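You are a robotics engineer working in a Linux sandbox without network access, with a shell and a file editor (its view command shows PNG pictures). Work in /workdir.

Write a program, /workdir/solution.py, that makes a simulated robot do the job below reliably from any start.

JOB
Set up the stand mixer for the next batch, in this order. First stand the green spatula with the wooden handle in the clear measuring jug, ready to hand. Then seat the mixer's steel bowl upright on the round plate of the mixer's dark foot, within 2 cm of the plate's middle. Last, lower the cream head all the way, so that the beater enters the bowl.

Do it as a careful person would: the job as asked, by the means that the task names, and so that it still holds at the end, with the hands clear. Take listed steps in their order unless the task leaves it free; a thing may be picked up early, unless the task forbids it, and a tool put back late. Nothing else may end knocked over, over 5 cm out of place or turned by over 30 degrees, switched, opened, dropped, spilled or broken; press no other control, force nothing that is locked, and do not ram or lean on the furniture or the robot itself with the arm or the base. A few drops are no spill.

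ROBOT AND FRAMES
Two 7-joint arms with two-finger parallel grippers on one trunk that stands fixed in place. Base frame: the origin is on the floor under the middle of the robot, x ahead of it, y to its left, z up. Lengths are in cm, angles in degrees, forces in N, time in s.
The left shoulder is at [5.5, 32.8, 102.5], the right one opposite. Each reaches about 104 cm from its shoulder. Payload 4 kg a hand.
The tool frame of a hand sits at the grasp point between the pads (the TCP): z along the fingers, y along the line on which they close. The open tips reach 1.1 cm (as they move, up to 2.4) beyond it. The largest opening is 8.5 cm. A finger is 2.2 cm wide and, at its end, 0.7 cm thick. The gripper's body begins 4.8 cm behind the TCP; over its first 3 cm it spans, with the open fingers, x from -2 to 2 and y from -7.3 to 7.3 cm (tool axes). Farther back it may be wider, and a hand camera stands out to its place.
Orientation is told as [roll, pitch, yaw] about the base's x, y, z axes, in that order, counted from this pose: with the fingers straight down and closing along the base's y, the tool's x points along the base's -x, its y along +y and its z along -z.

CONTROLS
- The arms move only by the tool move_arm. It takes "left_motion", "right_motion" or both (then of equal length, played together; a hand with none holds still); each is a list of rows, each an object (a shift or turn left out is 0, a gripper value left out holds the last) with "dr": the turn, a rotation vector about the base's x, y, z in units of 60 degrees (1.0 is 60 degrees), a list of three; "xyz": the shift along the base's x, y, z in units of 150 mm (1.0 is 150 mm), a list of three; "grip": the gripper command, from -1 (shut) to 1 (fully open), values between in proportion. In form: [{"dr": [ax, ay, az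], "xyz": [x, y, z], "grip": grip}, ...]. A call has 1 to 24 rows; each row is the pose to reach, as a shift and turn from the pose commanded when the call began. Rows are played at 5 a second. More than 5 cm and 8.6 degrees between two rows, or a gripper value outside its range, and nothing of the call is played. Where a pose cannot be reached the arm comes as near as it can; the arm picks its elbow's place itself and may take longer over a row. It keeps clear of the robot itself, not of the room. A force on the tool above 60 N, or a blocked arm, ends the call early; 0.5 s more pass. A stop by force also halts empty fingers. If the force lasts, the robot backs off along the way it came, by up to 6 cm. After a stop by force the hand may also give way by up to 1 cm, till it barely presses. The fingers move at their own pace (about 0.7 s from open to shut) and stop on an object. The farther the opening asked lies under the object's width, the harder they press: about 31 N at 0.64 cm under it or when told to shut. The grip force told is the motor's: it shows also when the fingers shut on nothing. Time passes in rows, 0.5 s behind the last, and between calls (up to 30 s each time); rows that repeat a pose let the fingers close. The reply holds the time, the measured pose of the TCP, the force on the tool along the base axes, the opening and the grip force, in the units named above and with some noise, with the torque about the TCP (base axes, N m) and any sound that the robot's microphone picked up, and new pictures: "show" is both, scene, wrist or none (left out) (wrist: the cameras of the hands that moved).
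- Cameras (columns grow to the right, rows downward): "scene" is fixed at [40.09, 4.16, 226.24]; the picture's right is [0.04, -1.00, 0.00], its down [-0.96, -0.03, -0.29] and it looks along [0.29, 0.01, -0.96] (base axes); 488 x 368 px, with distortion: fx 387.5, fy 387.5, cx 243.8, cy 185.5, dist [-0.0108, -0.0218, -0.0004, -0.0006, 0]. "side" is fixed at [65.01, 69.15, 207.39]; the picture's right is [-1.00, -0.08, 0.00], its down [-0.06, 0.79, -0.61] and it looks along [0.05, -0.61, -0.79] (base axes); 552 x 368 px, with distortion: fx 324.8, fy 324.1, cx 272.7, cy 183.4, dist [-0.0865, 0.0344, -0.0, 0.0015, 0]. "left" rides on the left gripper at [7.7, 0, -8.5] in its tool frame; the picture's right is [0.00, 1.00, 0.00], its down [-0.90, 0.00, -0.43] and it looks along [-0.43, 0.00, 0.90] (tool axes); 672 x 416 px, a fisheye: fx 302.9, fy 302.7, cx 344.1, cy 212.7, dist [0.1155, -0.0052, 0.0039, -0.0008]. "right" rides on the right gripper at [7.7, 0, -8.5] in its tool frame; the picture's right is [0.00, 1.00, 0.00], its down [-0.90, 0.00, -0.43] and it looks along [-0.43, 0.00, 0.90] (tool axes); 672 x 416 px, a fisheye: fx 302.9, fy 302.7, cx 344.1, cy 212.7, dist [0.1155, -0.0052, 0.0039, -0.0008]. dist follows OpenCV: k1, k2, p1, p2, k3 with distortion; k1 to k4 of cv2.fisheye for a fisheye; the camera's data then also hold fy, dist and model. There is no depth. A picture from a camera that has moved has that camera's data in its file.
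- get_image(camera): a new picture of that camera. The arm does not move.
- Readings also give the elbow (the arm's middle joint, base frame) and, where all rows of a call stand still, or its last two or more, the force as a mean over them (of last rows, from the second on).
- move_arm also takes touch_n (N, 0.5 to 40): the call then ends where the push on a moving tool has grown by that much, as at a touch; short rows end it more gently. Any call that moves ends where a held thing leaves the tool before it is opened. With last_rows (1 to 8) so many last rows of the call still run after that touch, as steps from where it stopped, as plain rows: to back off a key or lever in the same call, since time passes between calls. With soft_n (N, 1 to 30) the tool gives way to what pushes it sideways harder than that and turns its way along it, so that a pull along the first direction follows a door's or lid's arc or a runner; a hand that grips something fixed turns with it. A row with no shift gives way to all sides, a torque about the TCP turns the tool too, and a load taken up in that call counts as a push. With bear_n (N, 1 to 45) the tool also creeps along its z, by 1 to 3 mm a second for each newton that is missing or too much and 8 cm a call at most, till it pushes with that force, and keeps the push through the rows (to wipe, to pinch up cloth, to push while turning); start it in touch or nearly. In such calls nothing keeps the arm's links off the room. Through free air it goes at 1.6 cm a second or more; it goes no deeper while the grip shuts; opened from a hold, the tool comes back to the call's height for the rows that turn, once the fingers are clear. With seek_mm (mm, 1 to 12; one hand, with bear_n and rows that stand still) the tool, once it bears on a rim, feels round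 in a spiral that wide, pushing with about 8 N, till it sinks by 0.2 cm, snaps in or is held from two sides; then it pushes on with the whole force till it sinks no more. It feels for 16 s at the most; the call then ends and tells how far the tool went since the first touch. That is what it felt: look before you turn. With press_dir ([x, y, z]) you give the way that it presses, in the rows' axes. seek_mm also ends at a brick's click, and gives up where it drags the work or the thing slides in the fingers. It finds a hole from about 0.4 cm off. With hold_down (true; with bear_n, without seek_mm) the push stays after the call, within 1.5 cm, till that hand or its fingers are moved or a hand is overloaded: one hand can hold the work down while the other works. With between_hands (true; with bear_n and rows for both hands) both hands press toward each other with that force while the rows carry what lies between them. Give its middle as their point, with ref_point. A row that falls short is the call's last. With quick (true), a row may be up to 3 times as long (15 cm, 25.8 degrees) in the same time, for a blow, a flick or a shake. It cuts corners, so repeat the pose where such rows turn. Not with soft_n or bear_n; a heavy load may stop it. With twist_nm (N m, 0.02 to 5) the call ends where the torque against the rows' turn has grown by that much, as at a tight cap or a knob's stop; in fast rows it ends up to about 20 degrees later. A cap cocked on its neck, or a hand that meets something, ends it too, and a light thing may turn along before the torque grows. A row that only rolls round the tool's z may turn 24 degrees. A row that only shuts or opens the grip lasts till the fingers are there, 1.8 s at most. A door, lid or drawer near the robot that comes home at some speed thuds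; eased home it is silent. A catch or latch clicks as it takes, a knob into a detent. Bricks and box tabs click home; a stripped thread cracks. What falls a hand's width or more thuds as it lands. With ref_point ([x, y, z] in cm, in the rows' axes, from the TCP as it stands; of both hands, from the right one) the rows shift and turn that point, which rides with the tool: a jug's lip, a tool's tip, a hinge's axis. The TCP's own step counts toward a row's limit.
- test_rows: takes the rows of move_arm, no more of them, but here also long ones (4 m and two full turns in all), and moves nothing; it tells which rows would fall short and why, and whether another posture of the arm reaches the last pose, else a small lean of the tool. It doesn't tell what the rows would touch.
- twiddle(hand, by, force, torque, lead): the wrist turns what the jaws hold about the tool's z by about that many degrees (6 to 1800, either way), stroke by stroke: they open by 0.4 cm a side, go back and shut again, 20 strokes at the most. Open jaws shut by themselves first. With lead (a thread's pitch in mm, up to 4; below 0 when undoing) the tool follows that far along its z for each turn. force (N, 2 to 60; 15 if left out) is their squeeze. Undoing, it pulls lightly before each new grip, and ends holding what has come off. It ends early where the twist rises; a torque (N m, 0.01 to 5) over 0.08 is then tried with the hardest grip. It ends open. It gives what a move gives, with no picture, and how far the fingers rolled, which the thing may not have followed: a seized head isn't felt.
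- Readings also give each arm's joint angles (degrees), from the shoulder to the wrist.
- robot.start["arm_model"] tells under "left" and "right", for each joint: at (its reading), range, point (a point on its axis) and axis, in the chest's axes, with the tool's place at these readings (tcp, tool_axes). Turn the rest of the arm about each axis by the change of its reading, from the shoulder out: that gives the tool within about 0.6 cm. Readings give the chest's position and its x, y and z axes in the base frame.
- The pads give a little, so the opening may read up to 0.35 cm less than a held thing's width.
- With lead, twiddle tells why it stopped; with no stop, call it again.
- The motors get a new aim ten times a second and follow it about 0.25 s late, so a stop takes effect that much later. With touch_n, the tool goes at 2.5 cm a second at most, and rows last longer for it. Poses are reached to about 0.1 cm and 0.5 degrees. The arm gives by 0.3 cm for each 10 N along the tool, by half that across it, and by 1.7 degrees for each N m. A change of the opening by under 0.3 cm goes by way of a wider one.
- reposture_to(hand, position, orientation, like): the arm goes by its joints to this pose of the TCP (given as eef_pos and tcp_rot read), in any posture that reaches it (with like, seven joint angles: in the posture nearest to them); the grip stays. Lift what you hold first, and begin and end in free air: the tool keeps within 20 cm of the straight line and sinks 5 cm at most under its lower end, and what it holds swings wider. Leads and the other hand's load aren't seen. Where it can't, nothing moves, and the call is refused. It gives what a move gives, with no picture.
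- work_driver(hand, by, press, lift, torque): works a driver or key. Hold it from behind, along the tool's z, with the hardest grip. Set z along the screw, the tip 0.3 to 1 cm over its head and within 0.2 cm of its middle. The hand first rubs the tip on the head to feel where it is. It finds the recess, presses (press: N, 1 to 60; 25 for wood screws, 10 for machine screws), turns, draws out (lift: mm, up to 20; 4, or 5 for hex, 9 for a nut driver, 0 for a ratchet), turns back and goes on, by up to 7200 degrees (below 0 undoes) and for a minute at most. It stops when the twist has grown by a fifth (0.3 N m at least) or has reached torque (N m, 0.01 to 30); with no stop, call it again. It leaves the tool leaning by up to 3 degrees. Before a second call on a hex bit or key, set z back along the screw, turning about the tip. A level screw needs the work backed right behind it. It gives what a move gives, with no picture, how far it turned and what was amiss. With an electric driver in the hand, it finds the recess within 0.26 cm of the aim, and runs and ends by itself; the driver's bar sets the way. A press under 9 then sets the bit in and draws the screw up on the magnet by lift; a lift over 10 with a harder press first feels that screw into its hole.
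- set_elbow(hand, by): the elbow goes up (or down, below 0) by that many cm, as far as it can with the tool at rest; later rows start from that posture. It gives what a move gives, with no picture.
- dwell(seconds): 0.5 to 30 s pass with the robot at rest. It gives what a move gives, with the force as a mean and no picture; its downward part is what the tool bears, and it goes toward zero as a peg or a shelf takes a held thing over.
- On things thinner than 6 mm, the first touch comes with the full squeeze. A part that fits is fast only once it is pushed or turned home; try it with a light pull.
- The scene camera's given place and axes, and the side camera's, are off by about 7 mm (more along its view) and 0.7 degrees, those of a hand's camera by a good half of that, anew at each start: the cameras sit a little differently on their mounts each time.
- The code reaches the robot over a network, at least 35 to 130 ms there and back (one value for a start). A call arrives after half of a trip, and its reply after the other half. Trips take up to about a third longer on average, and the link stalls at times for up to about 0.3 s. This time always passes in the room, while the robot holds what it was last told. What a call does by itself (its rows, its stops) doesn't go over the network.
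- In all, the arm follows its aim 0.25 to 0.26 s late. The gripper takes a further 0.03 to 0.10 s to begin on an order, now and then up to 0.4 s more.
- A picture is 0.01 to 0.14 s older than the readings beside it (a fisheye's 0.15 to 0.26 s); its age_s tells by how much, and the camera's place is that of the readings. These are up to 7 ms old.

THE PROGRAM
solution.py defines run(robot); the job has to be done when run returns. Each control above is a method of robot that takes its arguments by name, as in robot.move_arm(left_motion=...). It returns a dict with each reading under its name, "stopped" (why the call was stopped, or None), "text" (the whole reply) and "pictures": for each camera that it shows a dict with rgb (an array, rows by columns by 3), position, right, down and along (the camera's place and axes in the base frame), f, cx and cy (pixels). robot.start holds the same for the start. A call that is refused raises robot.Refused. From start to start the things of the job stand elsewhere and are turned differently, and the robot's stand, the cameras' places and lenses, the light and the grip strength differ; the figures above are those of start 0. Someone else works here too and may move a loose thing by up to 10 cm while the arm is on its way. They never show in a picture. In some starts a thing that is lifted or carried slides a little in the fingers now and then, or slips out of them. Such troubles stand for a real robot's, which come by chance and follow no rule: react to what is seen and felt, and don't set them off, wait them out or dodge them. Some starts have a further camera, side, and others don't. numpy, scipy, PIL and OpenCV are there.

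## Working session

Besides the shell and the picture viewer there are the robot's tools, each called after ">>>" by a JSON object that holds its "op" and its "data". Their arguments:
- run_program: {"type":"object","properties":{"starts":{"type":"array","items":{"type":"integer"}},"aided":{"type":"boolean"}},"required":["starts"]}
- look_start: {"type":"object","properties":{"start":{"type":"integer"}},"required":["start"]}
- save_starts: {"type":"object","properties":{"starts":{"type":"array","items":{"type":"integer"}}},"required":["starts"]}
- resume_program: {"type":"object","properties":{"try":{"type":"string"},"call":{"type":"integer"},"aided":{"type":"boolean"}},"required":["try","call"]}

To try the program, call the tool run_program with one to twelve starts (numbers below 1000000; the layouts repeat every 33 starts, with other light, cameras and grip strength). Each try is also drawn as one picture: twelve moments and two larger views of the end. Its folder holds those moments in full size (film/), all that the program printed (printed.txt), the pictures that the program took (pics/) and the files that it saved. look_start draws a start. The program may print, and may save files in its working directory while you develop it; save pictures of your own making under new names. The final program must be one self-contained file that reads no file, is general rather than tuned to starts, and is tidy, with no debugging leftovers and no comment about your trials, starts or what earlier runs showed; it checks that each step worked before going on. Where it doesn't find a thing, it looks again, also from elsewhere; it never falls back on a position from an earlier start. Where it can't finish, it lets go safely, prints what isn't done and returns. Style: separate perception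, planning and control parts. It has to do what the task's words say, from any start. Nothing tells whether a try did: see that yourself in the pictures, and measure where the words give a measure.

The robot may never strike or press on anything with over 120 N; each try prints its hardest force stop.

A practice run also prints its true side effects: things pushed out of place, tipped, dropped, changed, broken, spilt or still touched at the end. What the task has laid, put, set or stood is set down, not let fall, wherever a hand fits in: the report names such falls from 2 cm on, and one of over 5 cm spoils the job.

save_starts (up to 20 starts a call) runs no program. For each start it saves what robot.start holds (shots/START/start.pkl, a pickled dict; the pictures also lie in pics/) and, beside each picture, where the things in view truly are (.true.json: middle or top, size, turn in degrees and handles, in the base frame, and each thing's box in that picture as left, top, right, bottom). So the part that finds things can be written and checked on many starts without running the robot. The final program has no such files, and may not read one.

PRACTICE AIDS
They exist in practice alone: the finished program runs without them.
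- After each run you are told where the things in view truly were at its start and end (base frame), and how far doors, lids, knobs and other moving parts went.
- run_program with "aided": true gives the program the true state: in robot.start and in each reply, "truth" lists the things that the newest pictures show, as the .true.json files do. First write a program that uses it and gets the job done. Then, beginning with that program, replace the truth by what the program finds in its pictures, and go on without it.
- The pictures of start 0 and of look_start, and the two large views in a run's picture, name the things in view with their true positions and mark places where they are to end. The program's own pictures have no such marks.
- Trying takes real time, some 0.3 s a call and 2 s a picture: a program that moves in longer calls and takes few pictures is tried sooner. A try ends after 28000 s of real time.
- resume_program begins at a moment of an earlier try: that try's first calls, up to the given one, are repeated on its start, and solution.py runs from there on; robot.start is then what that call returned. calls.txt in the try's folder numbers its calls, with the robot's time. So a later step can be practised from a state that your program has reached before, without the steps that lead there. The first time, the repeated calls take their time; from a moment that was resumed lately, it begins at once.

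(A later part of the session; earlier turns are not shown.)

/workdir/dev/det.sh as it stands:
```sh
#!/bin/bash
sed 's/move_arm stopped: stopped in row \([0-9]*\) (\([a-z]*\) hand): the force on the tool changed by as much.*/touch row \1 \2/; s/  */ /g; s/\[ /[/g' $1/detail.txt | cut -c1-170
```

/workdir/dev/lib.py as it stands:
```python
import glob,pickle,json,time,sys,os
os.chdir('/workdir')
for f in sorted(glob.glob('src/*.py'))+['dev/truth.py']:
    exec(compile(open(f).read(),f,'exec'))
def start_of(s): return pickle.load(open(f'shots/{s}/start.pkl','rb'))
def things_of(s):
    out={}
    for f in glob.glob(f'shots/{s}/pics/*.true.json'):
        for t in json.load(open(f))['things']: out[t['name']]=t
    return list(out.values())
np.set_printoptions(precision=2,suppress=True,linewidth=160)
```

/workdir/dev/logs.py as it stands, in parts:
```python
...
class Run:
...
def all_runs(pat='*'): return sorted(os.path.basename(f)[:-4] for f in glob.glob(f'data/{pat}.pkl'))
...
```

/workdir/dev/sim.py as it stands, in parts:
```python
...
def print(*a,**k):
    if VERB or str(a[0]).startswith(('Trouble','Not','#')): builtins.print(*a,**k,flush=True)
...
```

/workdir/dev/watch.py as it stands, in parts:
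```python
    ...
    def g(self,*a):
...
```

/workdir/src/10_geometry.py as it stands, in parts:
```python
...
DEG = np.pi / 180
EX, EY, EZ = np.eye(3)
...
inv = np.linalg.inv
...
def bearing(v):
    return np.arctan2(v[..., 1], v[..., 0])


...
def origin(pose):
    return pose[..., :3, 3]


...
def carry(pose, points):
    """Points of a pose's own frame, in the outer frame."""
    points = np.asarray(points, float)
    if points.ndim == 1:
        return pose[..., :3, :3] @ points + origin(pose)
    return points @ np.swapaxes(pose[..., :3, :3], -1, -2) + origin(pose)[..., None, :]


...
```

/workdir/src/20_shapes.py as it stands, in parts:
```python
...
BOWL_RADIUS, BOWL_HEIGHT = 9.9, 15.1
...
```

View /workdir/runs/020_start12/film.png

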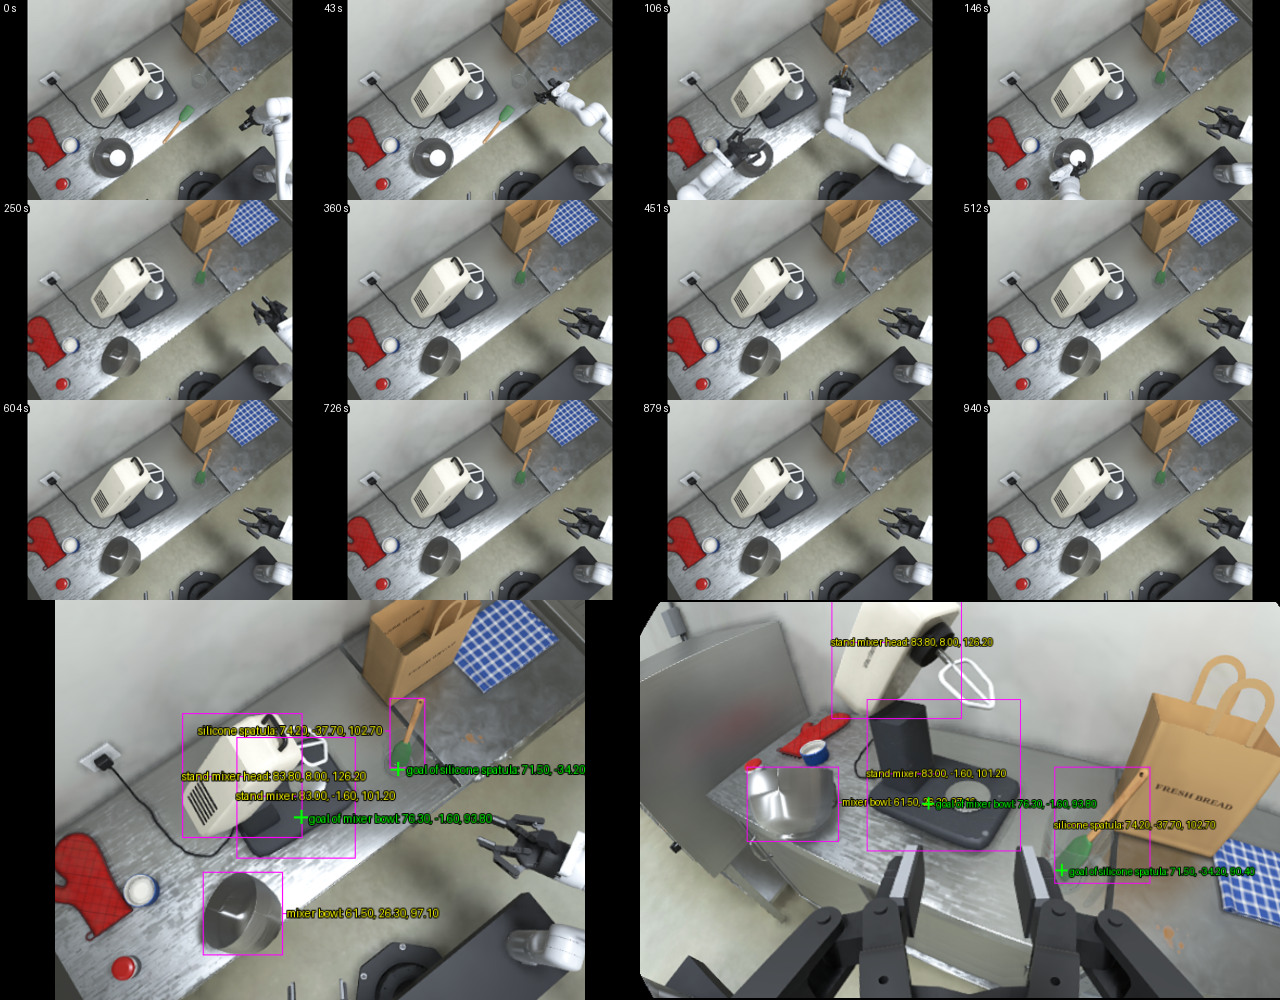

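```bash
cd /workdir; dev/det.sh runs/020_start12 | head -56 | tail -36; grep -n "" runs/020_start12/calls.txt | sed -n 105,150p | cut -c1-200; cat dev/show.py; cat dev/logger.py
```

```text
 in_hand spatula v28+4 s0.41 2.1s [71.23 -33.51 121.89] yaw 47 tilt 90 err [0.03 -0.01 0.29] 0.0deg
 stays jug v28+4 True s0.27 0.4s [71.75 -34.17 90.05] yaw 0 tilt 0 err [0.15 0.13 0.05] 0.0deg
 home 2.57 [-0.01 -0.05 0.01] [-0.09 0.08 0.55]
 [65] touch row 7 right
 tip [-0.02 -0.02 0.14]
 stays jug v32+3 True s0.23 0.3s [71.75 -34.17 90.05] yaw 0 tilt 0 err [0.15 0.13 0.05] 0.0deg
 [69] touch row 2 right
 find spatula v35+4 True s0.47 3.2s [74.04 -37.68 103.11] yaw 126 tilt 68 shifted [2.32 -3.47 -0.82] err [-0.16 0.02 0.41] 0.0deg
 track jug v35+4 True s0.22 0.4s [71.71 -34.21 90.06] yaw -0 tilt 0 err [0.21 -0.01 0.06] 0.0deg
== seat_bowl call 81 t=126 cpu=27
 find mixer v39+4 True s0.54 1.2s [82.27 -8.41 89.9 ] yaw 85 tilt 0 err [-0.12 0.21 -0.1 ] 0.1deg
 find bowl v39+4 True s0.44 1.2s [63.78 30.24 89.94] yaw 1 tilt 0 err [0.05 0.18 -0.07] 0.6deg
 track bowl v43+4 True s0.53 0.6s [63.9 30.07 89.97] yaw -1 tilt 0 err [0.16 -0.02 -0.03] 0.6deg
 see_bowl_handle bowl v43+4 s0.00 0.2s [63.91 30.07 89.99] yaw -1 tilt 0 err [0.18 -0.02 -0.01] 0.8deg
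 track bowl v47+1 True s0.66 0.1s [63.64 30.16 89.97] yaw -0 tilt 0 err [-0.09 0.08 -0.03] 0.4deg
 home 5.94 [-0.21 -0.07 0.07] [0.12 -0.33 0.29]
 track bowl v48+1 True s0.67 0.2s [63.71 30.11 89.98] yaw -0 tilt 0 err [-0.03 0.03 -0.03] 0.3deg
 home 5.95 [0.06 -0. -0.13] [-0.05 0.51 0.55]
 track bowl v49+1 True s0.54 0.2s [63.68 30.15 89.97] yaw -0 tilt 0 err [-0.06 0.08 -0.03] 0.2deg
 in_hand bowl v50+4 s0.61 1.2s [63.29 30.03 92.16] yaw 0 tilt 1 err [-0.04 0.15 0.16] 1.2deg
 track mixer v50+4 True s0.46 0.9s [82.28 -8.43 89.87] yaw 85 tilt 0 err [-0.11 0.19 -0.13] 0.2deg
 in_hand bowl v54+4 s0.17 5.4s [61.31 18.25 97.46] yaw -7 tilt 1 err [3.79 -4.12 7.25] 10.9deg <<<<<<
 [126] touch row 1 right
Trouble: it doesn't show how the bowl lies in the fingers.
== seat_bowl call 128 t=200 cpu=42
 find mixer v58+4 True s0.55 1.2s [82.33 -8.38 89.88] yaw 85 tilt 0 err [-0.06 0.24 -0.12] 0.2deg
 find bowl v58+4 False s0.06 1.1s [62.66 32.25 96.85] yaw 1 tilt 3 err [2.93 5.56 7.26] 8.8deg <<<<<<
 find bowl v58+6 False s0.05 1.6s [62.66 32.25 96.85] yaw 1 tilt 3 err [2.93 5.56 7.26] 8.8deg <<<<<<
 find bowl v58+8 False s0.07 2.1s [62.66 32.25 96.85] yaw 1 tilt 3 err [2.93 5.56 7.26] 8.8deg <<<<<<
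Trouble: the bowl can't be found.
== seat_bowl call 147 t=228 cpu=49
 find mixer v66+4 True s0.56 1.2s [82.35 -8.38 89.88] yaw 85 tilt 0 err [-0.04 0.24 -0.12] 0.2deg
 find bowl v66+4 False s0.06 1.1s [62.66 32.25 96.85] yaw 1 tilt 3 err [2.93 5.56 7.26] 8.8deg <<<<<<
 find bowl v66+6 False s0.06 2.0s [62.66 32.25 96.85] yaw 1 tilt 3 err [2.93 5.56 7.26] 8.8deg <<<<<<
 find bowl v66+8 False s0.07 2.2s [62.66 32.25 96.85] yaw 1 tilt 3 err [2.93 5.56 7.26] 8.8deg <<<<<<
Trouble: the bowl can't be found.
105:105 165.6 s reposture_to
106:106 167.9 s reposture_to
107:107 170.2 s reposture_to
108:108 170.4 s get_image
109:109 171.6 s move_arm
110:110 171.7 s get_image
111:111 173.1 s move_arm
112:112 176.6 s move_arm
113:113 176.8 s get_image
114:114 178.2 s move_arm
115:115 180.0 s move_arm
116:116 180.1 s get_image
117:117 180.3 s get_image
118:118 180.5 s get_image
119:119 180.6 s get_image
120:120 186.2 s move_arm
121:121 186.3 s get_image
122:122 186.5 s get_image
123:123 186.7 s get_image
124:124 186.8 s get_image
125:125 194.5 s reposture_to
126:126 195.7 s move_arm
127:127 196.9 s move_arm
128:128 200.3 s move_arm
129:129 202.7 s reposture_to
130:130 204.8 s reposture_to
131:131 206.9 s reposture_to
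132:132 208.8 s reposture_to
133:133 209.0 s get_image
134:134 209.1 s get_image
135:135 209.3 s get_image
136:136 209.5 s get_image
137:137 213.8 s reposture_to
138:138 215.5 s reposture_to
139:139 217.1 s reposture_to
140:140 217.2 s get_image
141:141 217.4 s get_image
142:142 221.1 s reposture_to
143:143 223.3 s reposture_to
144:144 225.3 s reposture_to
145:145 228.3 s reposture_to
146:146 228.4 s get_image
147:147 228.6 s get_image
148:148 232.6 s reposture_to
149:149 234.6 s reposture_to
150:150 236.6 s reposture_to
# show.py run:idx ... -> dev/t.png
exec(open('/workdir/dev/logs.py').read())
ims=[]
for a in sys.argv[1:]:
    n,ii=a.split(':'); r=Run(n)
    for i in map(int,ii.split(',')):
        im=r.img(i); cv2.putText(im,f'{n} {i} {r.raw[i]["camera"]}',(4,16),0,.5,(0,0,255),2); 
        c=np.zeros((416,672,3),np.uint8); c[:min(416,im.shape[0]),:min(672,im.shape[1])]=im[:416,:672]; ims.append(c)
while len(ims)%2: ims.append(ims[0]*0)
cv2.imwrite('dev/t.png',np.vstack([np.hstack(ims[i:i+2]) for i in range(0,len(ims),2)]))

# ---------------- dev: logging
import pickle, time
np.set_printoptions(precision=2,suppress=True,linewidth=160)
import builtins
_detail=open('detail.txt','w')
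def print(*a,**k):
    builtins.print(*a,**k,file=_detail,flush=True)
    t=' '.join(map(str,a))
    if not t.startswith((' ','==','edge')) or 'MOVED' in t or 'SOUND' in t or ('stopped' in t and 'as was asked' not in t) or t.startswith('== end'): builtins.print(t[:220])
class Log:
    def __init__(s): s.views=[]; s.notes=[]; s.truth={}
    def note(s,what,views,**kw): s.notes.append((what,[v.number for v in views],dict(s.truth),kw))
    def save(s): pickle.dump((s.views,s.notes),open('log.pkl','wb'))
LOG=Log()
_view=Rig.view
def view(self,camera,picture):
    v=_view(self,camera,picture); v.number=len(LOG.views)
    own=[h.opening for h in self.hands if h.name==camera]
    d={k:x for k,x in picture.items() if k!='rgb'}; d['png']=cv2.imencode('.png',np.asarray(picture['rgb']))[1].tobytes()
    LOG.views.append(dict(camera=camera,picture=d,balls=np.vstack([h.balls for h in self.hands if h.name!=camera]),own=own,truth=dict(LOG.truth),tools={h.name:h.tool for h in self.hands},q={h.name:h.posture for h in self.hands},clock=self.robot.clock))
    return v
Rig.view=view
class Spy:
    def __init__(s,robot): s.r=robot; s.start=robot.start; s.Refused=robot.Refused; s.n=0; s.take(robot.start); s.clock=0
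    def take(s,r):
        t=r.get('truth')
        if isinstance(t,dict): t=t.get('things',t)
        for x in t or []: LOG.truth[x['name']]=x
        s.clock=r.get('clock',getattr(s,'clock',0))
    def __getattr__(s,k):
        def f(**kw):
            s.n+=1
            try: r=getattr(s.r,k)(**kw)
            except s.Refused as e: print(f'   [{s.n}] refused {k}',str(e)[:150]); raise
            s.take(r)
            if r.get('stopped'): print(f'   [{s.n}] {k} stopped:',r['stopped'][:200])
            if 'icrophone' in r.get('text','') or 'sound' in r.get('text',''): print(f'   [{s.n}] SOUND',[l for l in r['text'].split('\n') if 'icrophone' in l or 'sound' in l])
            return r
        return f
def timed(name):
    f=getattr(Job,name)
    def g(self,*a,**k):
        print(f'== {name} call {self.rig.robot.n} t={self.rig.robot.clock:.0f} cpu={time.process_time():.0f}'); return f(self,*a,**k)
    g.__name__=name; setattr(Job,name,g)
for n in ('survey','stand_spatula','seat_bowl','lower_head'): timed(n)
_run=run
def run(robot):
    if hasattr(Eyes,'truth'): Eyes.truth=LOG.truth
    spy=Spy(robot)
    try: _run(spy)
    finally: LOG.save(); print(f'== end call {spy.n} t={spy.clock:.0f} cpu={time.process_time():.0f} pictures {len(LOG.views)}')
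```

```bash
cd /workdir; OMP_NUM_THREADS=1 python3 dev/show.py 020_start12:50,52,54,55,56,57
```

```text
(no output)
```

View /workdir/dev/t.png

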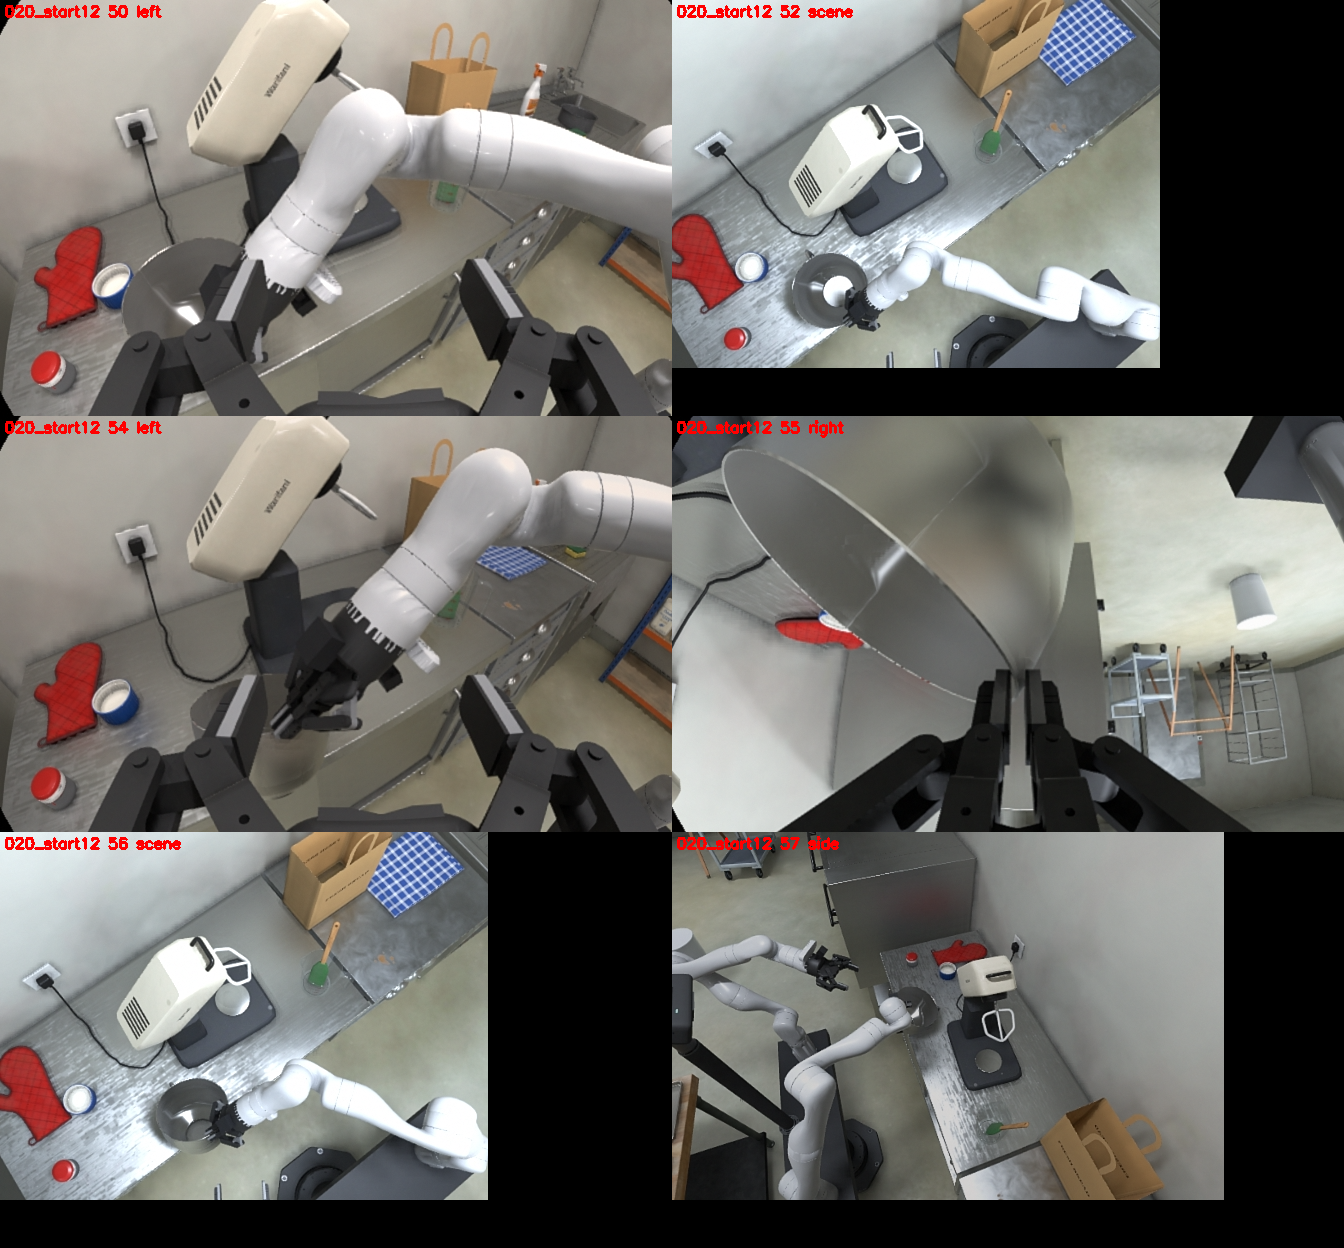

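```bash
cd /workdir; for s in 14 53 45 20 7 36 1; do echo "=== $s"; dev/det.sh runs/020_start$s | sed -n '/== seat_bowl/,/== lower_head/p' | grep -E "in_hand|Trouble|seat |touch|SOUND"; done
```

```text
=== 14
 in_hand bowl v82+4 s0.54 1.2s [85.36 32.02 91.07] yaw 4 tilt 7 shifted [-1.03 -1.51 -1.25] err [0.05 0.01 0.01] 2.6deg
 in_hand bowl v86+4 s0.57 1.2s [77.51 23.06 94.34] yaw -46 tilt 14 shifted [-1.14 -1.64 -3.05] err [0.01 0.16 -0.03] 2.4deg
 [212] touch row 2 left
Trouble: the bowl has slid in the fingers.
 in_hand bowl v101+4 s0.56 1.2s [85.49 32.51 91.34] yaw 6 tilt 5 shifted [-1.08 -1.04 -0.94] err [0.11 0.19 0.02] 0.8deg
 in_hand bowl v105+4 s0.60 1.2s [78.19 24.84 97.14] yaw -39 tilt 5 err [0.17 0.25 -0.02] 3.1deg
 in_hand bowl v109+4 s0.53 1.2s [77.5 15.03 97.88] yaw -59 tilt 5 err [0.2 0.21 -0. ] 4.1deg
 in_hand bowl v113+4 s0.49 1.2s [77.52 9.97 97.3 ] yaw -59 tilt 5 err [0.29 0.14 -0.08] 3.7deg
 in_hand bowl v117+4 s0.59 1.2s [77.17 6. 95.73] yaw -61 tilt 0 err [0.17 0.13 0.04] 2.4deg
 [264] touch row 1 left
 seat True [-0.01 -0.07 0.01]
=== 53
 in_hand bowl v50+4 s0.47 1.1s [58.08 17.78 91.93] yaw 0 tilt 4 shifted [-1.24 -0.51 -0.65] err [0.12 -0.28 0.19] 5.7deg
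 in_hand bowl v54+4 s0.60 1.1s [67.37 12.66 94.38] yaw -6 tilt 4 shifted [0.5 -0.04 -2.91] err [0.14 -0.23 -0.07] 4.2deg
 [117] touch row 2 left
Trouble: the bowl has slid in the fingers.
 in_hand bowl v69+4 s0.53 1.2s [59.04 18.69 92.31] yaw -3 tilt 1 err [0.17 -0.02 -0.12] 1.4deg
 in_hand bowl v73+4 s0.53 1.2s [66.5 12.81 97.28] yaw -5 tilt 3 err [0.23 -0.04 -0.13] 3.6deg
 in_hand bowl v77+4 s0.56 1.2s [76.07 11.68 97.45] yaw -4 tilt 3 err [0.21 -0.04 -0.06] 2.1deg
 in_hand bowl v81+4 s0.46 1.2s [80.95 11.81 97.78] yaw -6 tilt 3 err [0.17 -0.07 -0.13] 3.5deg
 in_hand bowl v85+4 s0.56 1.2s [85.05 13.63 95.56] yaw -6 tilt 0 err [0.18 -0.06 -0.04] 3.8deg
 [171] touch row 2 left
 seat True [-0.07 0.05 0.02]
=== 45
 in_hand bowl v50+4 s0.54 1.2s [62.21 30.17 91.69] yaw 4 tilt 5 shifted [-1.46 -0.07 -0.79] err [-0.02 -0.06 0.05] 2.2deg
 in_hand bowl v54+4 s0.57 1.3s [60.89 17.63 97.25] yaw 4 tilt 7 err [-0.1 0.03 0.01] 2.5deg
 [117] touch row 2 left
Trouble: the bowl can't be brought to the plate with this grip.
 in_hand bowl v69+4 s0.50 1.2s [62.79 30.23 92.22] yaw 4 tilt 2 err [0.01 -0.13 0.07] 3.5deg
 in_hand bowl v73+4 s0.52 1.2s [61.08 18.31 97.09] yaw 2 tilt 4 err [-0.02 -0.1 -0.24] 4.9deg
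 in_hand bowl v77+4 s0.54 1.2s [61.33 8.84 97.53] yaw -3 tilt 4 err [0.05 -0.23 -0.1 ] 10.5deg
 in_hand bowl v81+4 s0.52 1.2s [61.45 -0.29 97.52] yaw -8 tilt 4 err [0. -0.1 -0.33] 10.6deg
 in_hand bowl v85+4 s0.48 1.2s [69.35 -5.96 97.56] yaw -15 tilt 5 err [-0.17 -0.1 -0.2 ] 9.1deg
 in_hand bowl v89+4 s0.55 1.2s [77.51 -6.04 97.47] yaw -15 tilt 4 err [-0.17 -0.14 -0.14] 9.4deg
 in_hand bowl v93+4 s0.48 1.2s [81.32 -8.12 95.77] yaw -5 tilt 0 err [-0.14 0.02 0.07] 8.5deg
 [184] touch row 2 left
 seat True [0.02 -0. -0.05]
=== 20
 in_hand bowl v95+4 s0.53 1.2s [55.83 23.56 91.48] yaw 2 tilt 5 shifted [-0.75 0.54 -0.84] err [0.1 0.18 -0.09] 7.1deg
 in_hand bowl v99+4 s0.59 1.2s [63.68 18.16 97.02] yaw -2 tilt 7 err [0.09 0.15 -0.06] 6.8deg
 in_hand bowl v103+4 s0.64 1.2s [70.82 11.97 97.7 ] yaw -17 tilt 7 err [0.18 0.18 -0.06] 7.4deg
 in_hand bowl v107+4 s0.64 1.3s [79.8 11.94 97.57] yaw -16 tilt 7 err [0.05 0.13 0.01] 7.7deg
 in_hand bowl v111+4 s0.63 1.2s [80.99 11.85 97.49] yaw -18 tilt 7 err [0.02 0.11 0.02] 6.2deg
 in_hand bowl v115+4 s0.62 1.2s [85.09 14.1 95.4 ] yaw -16 tilt 0 err [0.16 0.24 -0.1 ] 7.9deg
 [246] touch row 2 left
 seat True [-0.03 0.06 -0.15]
=== 7
 in_hand bowl v72+4 s0.51 1.2s [71.91 33.63 92.37] yaw 1 tilt 0 err [-0.16 -0.08 0.07] 0.5deg
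 in_hand bowl v76+4 s0.56 1.2s [61.84 37.72 97.36] yaw -5 tilt 1 err [-0.13 -0.13 -0.06] 1.0deg
 in_hand bowl v80+4 s0.55 1.2s [54.68 31.04 97.57] yaw -11 tilt 1 err [-0.04 -0.08 0.06] 2.4deg
 in_hand bowl v84+4 s0.53 1.2s [51.41 19.44 97.56] yaw -14 tilt 1 err [-0.08 0.02 0.04] 1.7deg
 in_hand bowl v88+4 s0.61 1.2s [51.42 10.05 97.5 ] yaw -17 tilt 1 err [0.01 0.09 0.07] 0.6deg
 in_hand bowl v92+4 s0.61 1.3s [52.29 0.74 97.48] yaw -17 tilt 1 err [-0.02 0.07 0.06] 0.9deg
 in_hand bowl v96+4 s0.61 1.4s [59.9 -4.56 97.51] yaw -18 tilt 1 err [-0.02 0.06 -0.02] 1.6deg
 in_hand bowl v100+4 s0.59 1.3s [69.18 -5.36 97.46] yaw -18 tilt 1 err [-0.14 -0.01 -0.06] 2.0deg
 in_hand bowl v104+4 s0.54 1.3s [73.41 -5.16 95.63] yaw -16 tilt 0 err [-0.13 0.1 0.03] 0.1deg
 [214] touch row 1 left
 seat True [-0.1 0.01 -0.09]
=== 36
 in_hand bowl v50+4 s0.53 1.3s [79.13 30.49 92.31] yaw -1 tilt 0 err [0.17 -0.1 0.01] 4.1deg
 in_hand bowl v54+4 s0.57 1.2s [74.45 21.49 97.46] yaw -38 tilt 2 err [-0.02 -0.15 0.01] 4.0deg
 in_hand bowl v58+4 s0.53 1.2s [75.27 11.55 97.24] yaw -60 tilt 1 err [0.3 -0.24 -0.25] 6.1deg
 in_hand bowl v62+4 s0.49 1.2s [74.46 7.09 97.7 ] yaw -60 tilt 2 err [0.11 -0.27 -0.03] 5.9deg
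 in_hand bowl v66+4 s0.52 1.2s [74.77 3.04 95.45] yaw -60 tilt 1 err [0.1 -0.23 -0.03] 5.8deg
 [129] touch row 2 left
 seat True [-0.03 0.03 0.04]
=== 1
 in_hand bowl v50+4 s0.54 1.3s [64.46 26.77 92.38] yaw -1 tilt 0 err [0.08 -0.07 -0.03] 0.9deg
 in_hand bowl v54+4 s0.55 1.3s [70.19 18.47 97.61] yaw -26 tilt 0 err [0.16 -0.15 0.1 ] 0.6deg
 in_hand bowl v58+4 s0.52 1.3s [72.06 9.4 97.42] yaw -35 tilt 0 err [0.21 -0.09 0.01] 1.9deg
 in_hand bowl v62+4 s0.57 1.3s [72.17 4.65 97.68] yaw -45 tilt 0 err [0.27 -0.07 0.07] 2.3deg
 in_hand bowl v66+4 s0.59 1.3s [72.1 0.66 95.54] yaw -44 tilt 0 err [0.12 -0.07 0.13] 3.0deg
 [132] touch row 2 left
 seat True [0.02 0.09 0.08]
```

```bash
cd /workdir; cat dev/logs.py; cat dev/truth.py | head -60; ls dev data
```

```text
exec(open('/workdir/dev/lib.py').read()); exec(open('/workdir/dev/vis.py').read())
class Run:
    def __init__(s,name):
        s.name=name; s.raw,s.notes=pickle.load(open(f'data/{name}.pkl','rb')); s.cache={}
    def view(s,i):
        if i not in s.cache:
            r=s.raw[i]; p=dict(r['picture']); p['rgb']=cv2.imdecode(np.frombuffer(p['png'],np.uint8),1)
            if len(s.cache)>14: s.cache.pop(next(iter(s.cache)))
            s.cache[i]=View(r['camera'],p,r['balls'],*r['own']); s.cache[i].number=i
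        return s.cache[i]
    def img(s,i): return cv2.imdecode(np.frombuffer(s.raw[i]['picture']['png'],np.uint8),1)[:,:,::-1].copy()
def all_runs(pat='*'): return sorted(os.path.basename(f)[:-4] for f in glob.glob(f'data/{pat}.pkl'))
def eyes_at(note):
    kw=note[3]; e=Eyes(); e.belief=Belief(dict(kw['belief'][0]),kw['belief'][1],kw['belief'][2]); e.edge=kw['edge']; return e
def crop_at(view,belief,p,rad,size=330,names=None,text=''):
    im=draw(view,belief,names,1.,mask=False) if names else np.asarray(view.picture['rgb'])[:,:,::-1].copy(); eye=belief.eye(view); c=view.project(carry(inv(eye),p)); R=min(rad*view.picture['f']/norm(origin(eye)-p),260)
    k=size/2/R; M=np.array([[k,0,size/2-k*c[0]],[0,k,size/2-k*c[1]]]); im=cv2.warpAffine(im,M,(size,size),flags=cv2.INTER_CUBIC); cv2.putText(im,text,(2,12),0,.45,(0,0,255),1)
    return im,lambda q:view.project(carry(inv(eye),q))*k+M[:,2]
def truth_scene(things, start=None):
    t={x['name']:x for x in things}; s=Scene()
    h=t.get('stand mixer head')
    if h:
        ax=np.array(h['axis']); m=t.get('stand mixer')
        yaw=np.arctan2(ax[1],ax[0])-np.pi/2
        d=np.array(h['pivot'])-h['handles'][0]
        if abs(h['now']-50)<2 and m: yaw=(yaw+wrapped(np.radians(m['yaw']+90)-yaw)*.5)
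        p=np.array(h['pivot'])-heading(yaw)*HINGE[0]; s.mixer=standing(p[0],p[1],yaw); s.head_angle=h['now']*DEG
    b=t.get('mixer bowl')
    if b: s.bowl=standing(*b['centre'][:2],b['yaw']*DEG,b['centre'][2]-97.5)@shift(-EX*1.85)
    j=t.get('jug')
    if j: s.jug=standing(*j['top'][:2]); s.jug=s.jug@about(EZ,j['yaw']*DEG)
    p=t.get('silicone spatula')
    if p:
        s.spatula=standing(*p['centre'][:2],p['yaw']*DEG,.65)
        if p['centre'][2]>90.9:
            x=unit(np.array(p['centre'])-p['handles'][0]); y=unit(np.cross(EZ,x)); s.spatula=frame(np.array(p['centre']),np.cross(x,y),x)
    return s
data:
008_start0.pkl
009_start1.pkl
009_start2.pkl
009_start3.pkl
009_start4.pkl
009_start5.pkl
009_start6.pkl
010_start10.pkl
010_start11.pkl
010_start12.pkl
010_start13.pkl
010_start14.pkl
010_start7.pkl
010_start8.pkl
010_start9.pkl
011_start10.pkl
011_start14.pkl
011_start15.pkl
011_start16.pkl
011_start17.pkl
011_start18.pkl
011_start19.pkl
011_start20.pkl
011_start21.pkl
011_start22.pkl
011_start8.pkl
011_start9.pkl
013_start0.pkl
013_start12.pkl
013_start16.pkl
013_start18.pkl
013_start3.pkl
013_start7.pkl
014_start1.pkl
014_start10.pkl
014_start11.pkl
014_start12.pkl
014_start18.pkl
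014_start2.pkl
014_start4.pkl
014_start5.pkl
014_start6.pkl
014_start7.pkl
014_start8.pkl
014_start9.pkl
019_start13.pkl
019_start14.pkl
019_start15.pkl
019_start16.pkl
019_start17.pkl
019_start19.pkl
019_start20.pkl
019_start21.pkl
019_start22.pkl
019_start33.pkl
019_start36.pkl
019_start51.pkl
020_start1.pkl
020_start12.pkl
020_start14.pkl
020_start20.pkl
020_start36.pkl
020_start45.pkl
020_start53.pkl
020_start7.pkl

dev:
aided.py
b1.py
b2.py
b3.py
bag.py
base.py
build.sh
cal.py
cam.py
crop.py
det.sh
ex1.py
ex2.py
ex3.py
ex4.py
ex5.py
ex6.py
ex7.py
f1.py
g1.py
g2.py
g3.py
g4.py
h1.py
h2.py
h3.py
h4.py
h5.py
h6.py
h7.py
h8.py
handle_set.pkl
j1.py
j2.py
j3.py
j4.py
j5.py
j6.py
j7.py
j8.py
jug_set.pkl
k1.py
k2.py
kin0.py
lib.py
logger.py
logs.py
m0.png
m1.png
m2.png
m3.png
m_scene.png
m_side.png
mont.py
mv.py
o1.py
p1.py
q1.py
q2.py
replay.py
res.py
room.py
s1.py
s2.py
s3.py
s4.py
s5.py
s6.py
s7.py
s8.py
s9.py
show.py
sim.py
simall.sh
summ.py
t.png
t2.png
t3.png
tile.py
truth.py
v1.py
v2.py
vis.py
watch.py
why.py
```

```bash
cd /workdir; for r in runs/0{09,10,11,13,14,19,20}_start*; do [ -f $r/detail.txt ] || continue; out=$(dev/det.sh $r | grep -E "in_hand.*shifted|left the tool|slid|isn't in the fingers" | cut -c1-130); [ -n "$out" ] && echo "=== $r" && echo "$out"; done | head -170
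```

```text
=== runs/010_start10
seat_bowl: the bowl isn't in the fingers
=== runs/010_start14
 [36] reposture_to stopped: stopped (right hand): the held thing left the tool; the commanded pose is now the measured one
stand_spatula: the right arm stopped: stopped (right hand): the held thing left the tool; the commanded pose is now the measured o
=== runs/010_start8
 [36] reposture_to stopped: stopped (right hand): the held thing left the tool; the commanded pose is now the measured one
stand_spatula: the right arm stopped: stopped (right hand): the held thing left the tool; the commanded pose is now the measured o
=== runs/011_start14
 [89] move_arm stopped: stopped in row 3 (left hand): the held thing left the tool; the commanded pose is now the measured one
Trouble: the left arm stopped: stopped in row 3 (left hand): the held thing left the tool; the commanded pose is now the measured 
=== runs/011_start15
Trouble: the spatula isn't in the fingers.
=== runs/011_start19
 [40] move_arm stopped: stopped in row 2 (right hand): the held thing left the tool; the commanded pose is now the measured one
Trouble: the right arm stopped: stopped in row 2 (right hand): the held thing left the tool; the commanded pose is now the measure
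 [75] reposture_to stopped: stopped (right hand): the held thing left the tool; the commanded pose is now the measured one
Trouble: the right arm stopped: stopped (right hand): the held thing left the tool; the commanded pose is now the measured one.
 [106] reposture_to stopped: stopped (right hand): the held thing left the tool; the commanded pose is now the measured one
Trouble: the right arm stopped: stopped (right hand): the held thing left the tool; the commanded pose is now the measured one.
=== runs/011_start20
 [34] move_arm stopped: stopped in row 2 (right hand): the held thing left the tool; the commanded pose is now the measured one
Trouble: the right arm stopped: stopped in row 2 (right hand): the held thing left the tool; the commanded pose is now the measure
=== runs/013_start0
 in_hand bowl v41+1 s0.57 1.5s [79.03 32.67 90.54] yaw 6 tilt 8 shifted [-2.2 -1.25 -1.61] err [0.08 0. -0.11] 0.8deg
=== runs/013_start12
 in_hand spatula v33+3 s0.54 0.7s [71.39 -32.32 123.05] yaw 136 tilt 89 shifted [-0.08 0.23 1.22] err [0.09 -0.02 0.05] 0.0deg
 in_hand bowl v52+1 s0.57 1.0s [62.32 30.64 92.54] yaw 2 tilt 1 shifted [-0.96 0.35 0.13] err [-0.37 0.06 0.3 ] 3.3deg
=== runs/013_start16
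 [41] move_arm stopped: stopped in row 2 (right hand): the held thing left the tool; the commanded pose is now the measured one
Trouble: the right arm stopped: stopped in row 2 (right hand): the held thing left the tool; the commanded pose is now the measure
 [68] move_arm stopped: stopped in row 12 (right hand): the held thing left the tool; the commanded pose is now the measured one
Trouble: the right arm stopped: stopped in row 12 (right hand): the held thing left the tool; the commanded pose is now the measur
 in_hand spatula v29+1 s0.54 0.3s [59.3 -21.05 91.79] yaw 109 tilt 11 shifted [-0.55 2.06 -4.75] err [-1. 2.95 1.14] 0.3deg <<<<<<
 [93] move_arm stopped: stopped in row 1 (right hand): the held thing left the tool; the commanded pose is now the measured one
Trouble: the right arm stopped: stopped in row 1 (right hand): the held thing left the tool; the commanded pose is now the measure
 in_hand bowl v79+1 s0.65 1.5s [72.97 24.91 90.05] yaw 2 tilt 3 shifted [-0.35 -0.34 -2.12] err [-0. 0.09 -0.11] 1.2deg
 in_hand bowl v83+3 s0.49 3.3s [71.01 -4.41 94.36] yaw -49 tilt 5 shifted [-1.25 0.03 -1.31] err [0.01 -0.16 0.05] 0.9deg
=== runs/013_start18
 in_hand bowl v38+1 s0.57 0.9s [63.71 25.29 91.05] yaw 4 tilt 9 shifted [-2.23 -1.45 -1.45] err [0.18 0.09 0.07] 5.1deg
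=== runs/013_start7
 in_hand bowl v38+1 s0.55 1.4s [69.59 33.76 90.99] yaw 113 tilt 11 shifted [-2.72 -0.08 -1.42] err [-2.75 1.14 0.18] 107.3deg <<<<
 in_hand bowl v47+1 s0.70 1.1s [69.23 34.87 91.61] yaw 129 tilt 9 shifted [-2.01 1.22 -0.4 ] err [-3.37 2.5 1.48] 129.1deg <<<<<<
 in_hand bowl v48+3 s0.48 2.7s [72.07 -11.39 96.58] yaw 144 tilt 11 shifted [0.84 -2.71 -0.65] err [-3.42 0.65 0.39] 134.0deg <<<<
=== runs/014_start1
 in_hand bowl v38+1 s0.63 1.0s [64.23 26.2 91.35] yaw -4 tilt 6 shifted [-0.65 -0.92 -0.98] err [0.49 -0.33 -0.01] 4.8deg
 in_hand bowl v39+3 s0.54 3.3s [69.04 2.35 97.38] yaw 44 tilt 9 shifted [-0.88 -0.98 -0.22] err [0.28 -0.37 0.25] 9.3deg
=== runs/014_start10
 in_hand bowl v41+1 s0.69 1.2s [58.91 -20.7 91.43] yaw -37 tilt 7 shifted [-1.8 0.45 -1.06] err [-0.17 0.1 0. ] 2.5deg
=== runs/014_start12
Trouble: the spatula isn't in the fingers.
Trouble: the spatula isn't in the fingers.
 in_hand bowl v48+1 s0.67 0.9s [60.41 30.41 90.75] yaw -0 tilt 11 shifted [-3.08 0.12 -1.69] err [-0.94 0.37 0.09] 3.1deg
 in_hand bowl v58+3 s0.58 2.1s [75.83 -9.4 96.25] yaw -5 tilt 7 shifted [-1.58 0.72 -1.25] err [-0.12 -0.22 0.36] 1.4deg
=== runs/014_start18
 in_hand bowl v38+1 s0.50 1.0s [63.59 26.85 91.21] yaw -10 tilt 8 shifted [-2.08 0.68 -1.16] err [0.1 -0.23 0.03] 2.3deg
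=== runs/014_start2
 in_hand bowl v41+1 s0.68 1.1s [60.61 26.82 91.11] yaw 5 tilt 7 shifted [-1.02 -1. -1.08] err [0.21 -0.08 -0.21] 4.3deg
=== runs/014_start4
 in_hand bowl v38+1 s0.52 1.3s [76.27 25.73 91.53] yaw -0 tilt 6 shifted [-1.41 -0.56 -0.96] err [0.3 -0.08 -0.15] 7.4deg
=== runs/014_start5
Trouble: the spatula isn't in the fingers.
=== runs/014_start8
 in_hand bowl v41+1 s0.64 1.0s [58.71 36.65 91.81] yaw -4 tilt 5 shifted [-1.28 -0.03 -0.66] err [0.13 -0.12 0.06] 1.0deg
=== runs/014_start9
Trouble: the spatula isn't in the fingers.
 in_hand bowl v49+1 s0.67 1.0s [60.64 30.2 91.89] yaw -0 tilt 4 shifted [-0.79 -0.48 -0.55] err [0.21 -0.05 -0.03] 4.4deg
=== runs/019_start13
 in_hand bowl v54+1 s0.61 0.9s [69.27 31.61 91.61] yaw 6 tilt 6 shifted [-0.76 -1.24 -1.08] err [0.34 0.31 0.07] 1.4deg
=== runs/019_start14
 in_hand bowl v74+1 s0.53 0.9s [85.37 32.3 90.99] yaw 10 tilt 7 shifted [-1.09 -1.34 -1.29] err [0.07 0.35 -0.18] 1.5deg
=== runs/019_start15
 in_hand bowl v50+1 s0.54 0.9s [64.82 26.71 91.69] yaw -4 tilt 4 shifted [-1.1 -0.09 -0.69] err [0.03 0.01 -0.05] 0.3deg
=== runs/019_start17
 in_hand bowl v50+1 s0.58 0.9s [73.1 27.85 91.75] yaw 3 tilt 5 shifted [-1.02 -0.74 -0.74] err [0.01 -0.05 0.13] 1.8deg
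=== runs/019_start19
 [55] move_arm stopped: stopped in row 12 (right hand): the held thing left the tool; the commanded pose is now the measured one
Trouble: the right arm stopped: stopped in row 12 (right hand): the held thing left the tool; the commanded pose is now the measur
 [90] move_arm stopped: stopped in row 12 (right hand): the held thing left the tool; the commanded pose is now the measured one
Trouble: the right arm stopped: stopped in row 12 (right hand): the held thing left the tool; the commanded pose is now the measur
=== runs/019_start20
 in_hand bowl v50+1 s0.67 0.8s [54.72 22.84 91.64] yaw 9 tilt 5 shifted [-1.76 -0.2 -0.67] err [-0.17 0.13 -0.02] 4.3deg
 in_hand bowl v51+4 s0.25 2.3s [77.05 15.81 96.24] yaw 20 tilt 16 shifted [-4.11 -0.34 -0.4 ] err [2.51 -2.14 2.34] 4.8deg <<<<<<
 in_hand bowl v66+1 s0.54 0.8s [58.27 14.04 92.04] yaw -7 tilt 4 shifted [-1.14 -0.1 -0.35] err [-0.12 0. 0.11] 4.8deg
=== runs/019_start21
 [54] move_arm stopped: stopped in row 7 (right hand): the held thing left the tool; the commanded pose is now the measured one
Trouble: the right arm stopped: stopped in row 7 (right hand): the held thing left the tool; the commanded pose is now the measure
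=== runs/019_start22
 in_hand bowl v50+1 s0.64 0.9s [65.71 24.15 91.52] yaw -1 tilt 8 shifted [-2.51 0.12 -1.02] err [-0.97 0.08 1.17] 2.5deg <<<<<<
 in_hand bowl v51+4 s0.56 2.6s [67.92 2.22 95.49] yaw -67 tilt 3 shifted [1.09 -1.52 -2.01] err [0.1 0.13 0.04] 5.6deg
=== runs/019_start36
 in_hand bowl v50+1 s0.55 0.9s [78.91 30.35 91.99] yaw -4 tilt 2 shifted [-0.8 -0.46 -0.47] err [0.13 -0.3 -0.03] 6.7deg
=== runs/020_start12
 in_hand spatula v24+4 s0.44 0.5s [71.29 -34.02 122.79] yaw -52 tilt 88 shifted [0.17 -0.33 0.93] err [-0.01 -0.02 0.29] 0.0deg
=== runs/020_start14
Trouble: the spatula isn't in the fingers.
 in_hand bowl v82+4 s0.54 1.2s [85.36 32.02 91.07] yaw 4 tilt 7 shifted [-1.03 -1.51 -1.25] err [0.05 0.01 0.01] 2.6deg
 in_hand bowl v86+4 s0.57 1.2s [77.51 23.06 94.34] yaw -46 tilt 14 shifted [-1.14 -1.64 -3.05] err [0.01 0.16 -0.03] 2.4deg
Trouble: the bowl has slid in the fingers.
 in_hand bowl v101+4 s0.56 1.2s [85.49 32.51 91.34] yaw 6 tilt 5 shifted [-1.08 -1.04 -0.94] err [0.11 0.19 0.02] 0.8deg
=== runs/020_start20
 [45] move_arm stopped: stopped in row 2 (right hand): the held thing left the tool; the commanded pose is now the measured one
Trouble: the right arm stopped: stopped in row 2 (right hand): the held thing left the tool; the commanded pose is now the measure
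 [75] move_arm stopped: stopped in row 20 (right hand): the held thing left the tool; the commanded pose is now the measured one
Trouble: the right arm stopped: stopped in row 20 (right hand): the held thing left the tool; the commanded pose is now the measur
 in_hand bowl v95+4 s0.53 1.2s [55.83 23.56 91.48] yaw 2 tilt 5 shifted [-0.75 0.54 -0.84] err [0.1 0.18 -0.09] 7.1deg
=== runs/020_start45
 in_hand bowl v50+4 s0.54 1.2s [62.21 30.17 91.69] yaw 4 tilt 5 shifted [-1.46 -0.07 -0.79] err [-0.02 -0.06 0.05] 2.2deg
=== runs/020_start53
 in_hand bowl v50+4 s0.47 1.1s [58.08 17.78 91.93] yaw 0 tilt 4 shifted [-1.24 -0.51 -0.65] err [0.12 -0.28 0.19] 5.7deg
 in_hand bowl v54+4 s0.60 1.1s [67.37 12.66 94.38] yaw -6 tilt 4 shifted [0.5 -0.04 -2.91] err [0.14 -0.23 -0.07] 4.2deg
Trouble: the bowl has slid in the fingers.
```

```bash
cd /workdir; cat dev/lib.py; cat > dev/r1.py <<'E'
exec(open('/workdir/dev/logs.py').read())
for n in all_runs('019*')+all_runs('020*'):
    r=Run(n); last=None
    for note in r.notes:
        if note[0]=='in_hand bowl':
            name,pose,tool=note[3]['args']; h=inv(tool)@pose; g=inv(h)
            if last is None or note[1][0]-last>8:
                print(n,note[1][0],'tilt %.0f'%(np.arccos(-g[2,2])/DEG),'pad depth %.2f'%(BOWL_HEIGHT-carry(g,EZ*.5)[2]),'spot %.0f'%(bearing(origin(g))/DEG))
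            last=note[1][0]
E
OMP_NUM_THREADS=1 python3 dev/r1.py
```

```text
import glob,pickle,json,time,sys,os
os.chdir('/workdir')
for f in sorted(glob.glob('src/*.py'))+['dev/truth.py']:
    exec(compile(open(f).read(),f,'exec'))
def start_of(s): return pickle.load(open(f'shots/{s}/start.pkl','rb'))
def things_of(s):
    out={}
    for f in glob.glob(f'shots/{s}/pics/*.true.json'):
        for t in json.load(open(f))['things']: out[t['name']]=t
    return list(out.values())
np.set_printoptions(precision=2,suppress=True,linewidth=160)
019_start13 54 tilt 36 pad depth 2.88 spot -106
019_start14 74 tilt 37 pad depth 2.61 spot -108
019_start15 50 tilt 30 pad depth 3.05 spot 151
019_start16 57 tilt 30 pad depth 2.75 spot 152
019_start17 50 tilt 37 pad depth 2.58 spot -122
019_start19 77 tilt 37 pad depth 2.59 spot -107
019_start20 50 tilt 30 pad depth 3.05 spot -137
019_start20 66 tilt 37 pad depth 2.47 spot -152
019_start21 62 tilt 30 pad depth 2.93 spot 153
019_start22 50 tilt 30 pad depth 2.94 spot 122
019_start33 50 tilt 37 pad depth 2.64 spot -108
019_start36 50 tilt 30 pad depth 2.99 spot -121
019_start36 62 tilt 30 pad depth 2.99 spot 136
019_start51 50 tilt 30 pad depth 3.08 spot 151
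020_start1 50 tilt 30 pad depth 2.95 spot 137
020_start12 50 tilt 45 pad depth 1.98 spot -177
020_start14 82 tilt 37 pad depth 2.47 spot -107
020_start14 101 tilt 37 pad depth 2.70 spot -107
020_start20 95 tilt 37 pad depth 2.62 spot 137
020_start36 50 tilt 37 pad depth 2.60 spot -108
020_start45 50 tilt 37 pad depth 2.58 spot -153
020_start45 69 tilt 37 pad depth 2.58 spot -152
020_start53 50 tilt 37 pad depth 2.67 spot -123
020_start53 69 tilt 37 pad depth 2.70 spot 92
020_start7 72 tilt 30 pad depth 2.90 spot -137
```

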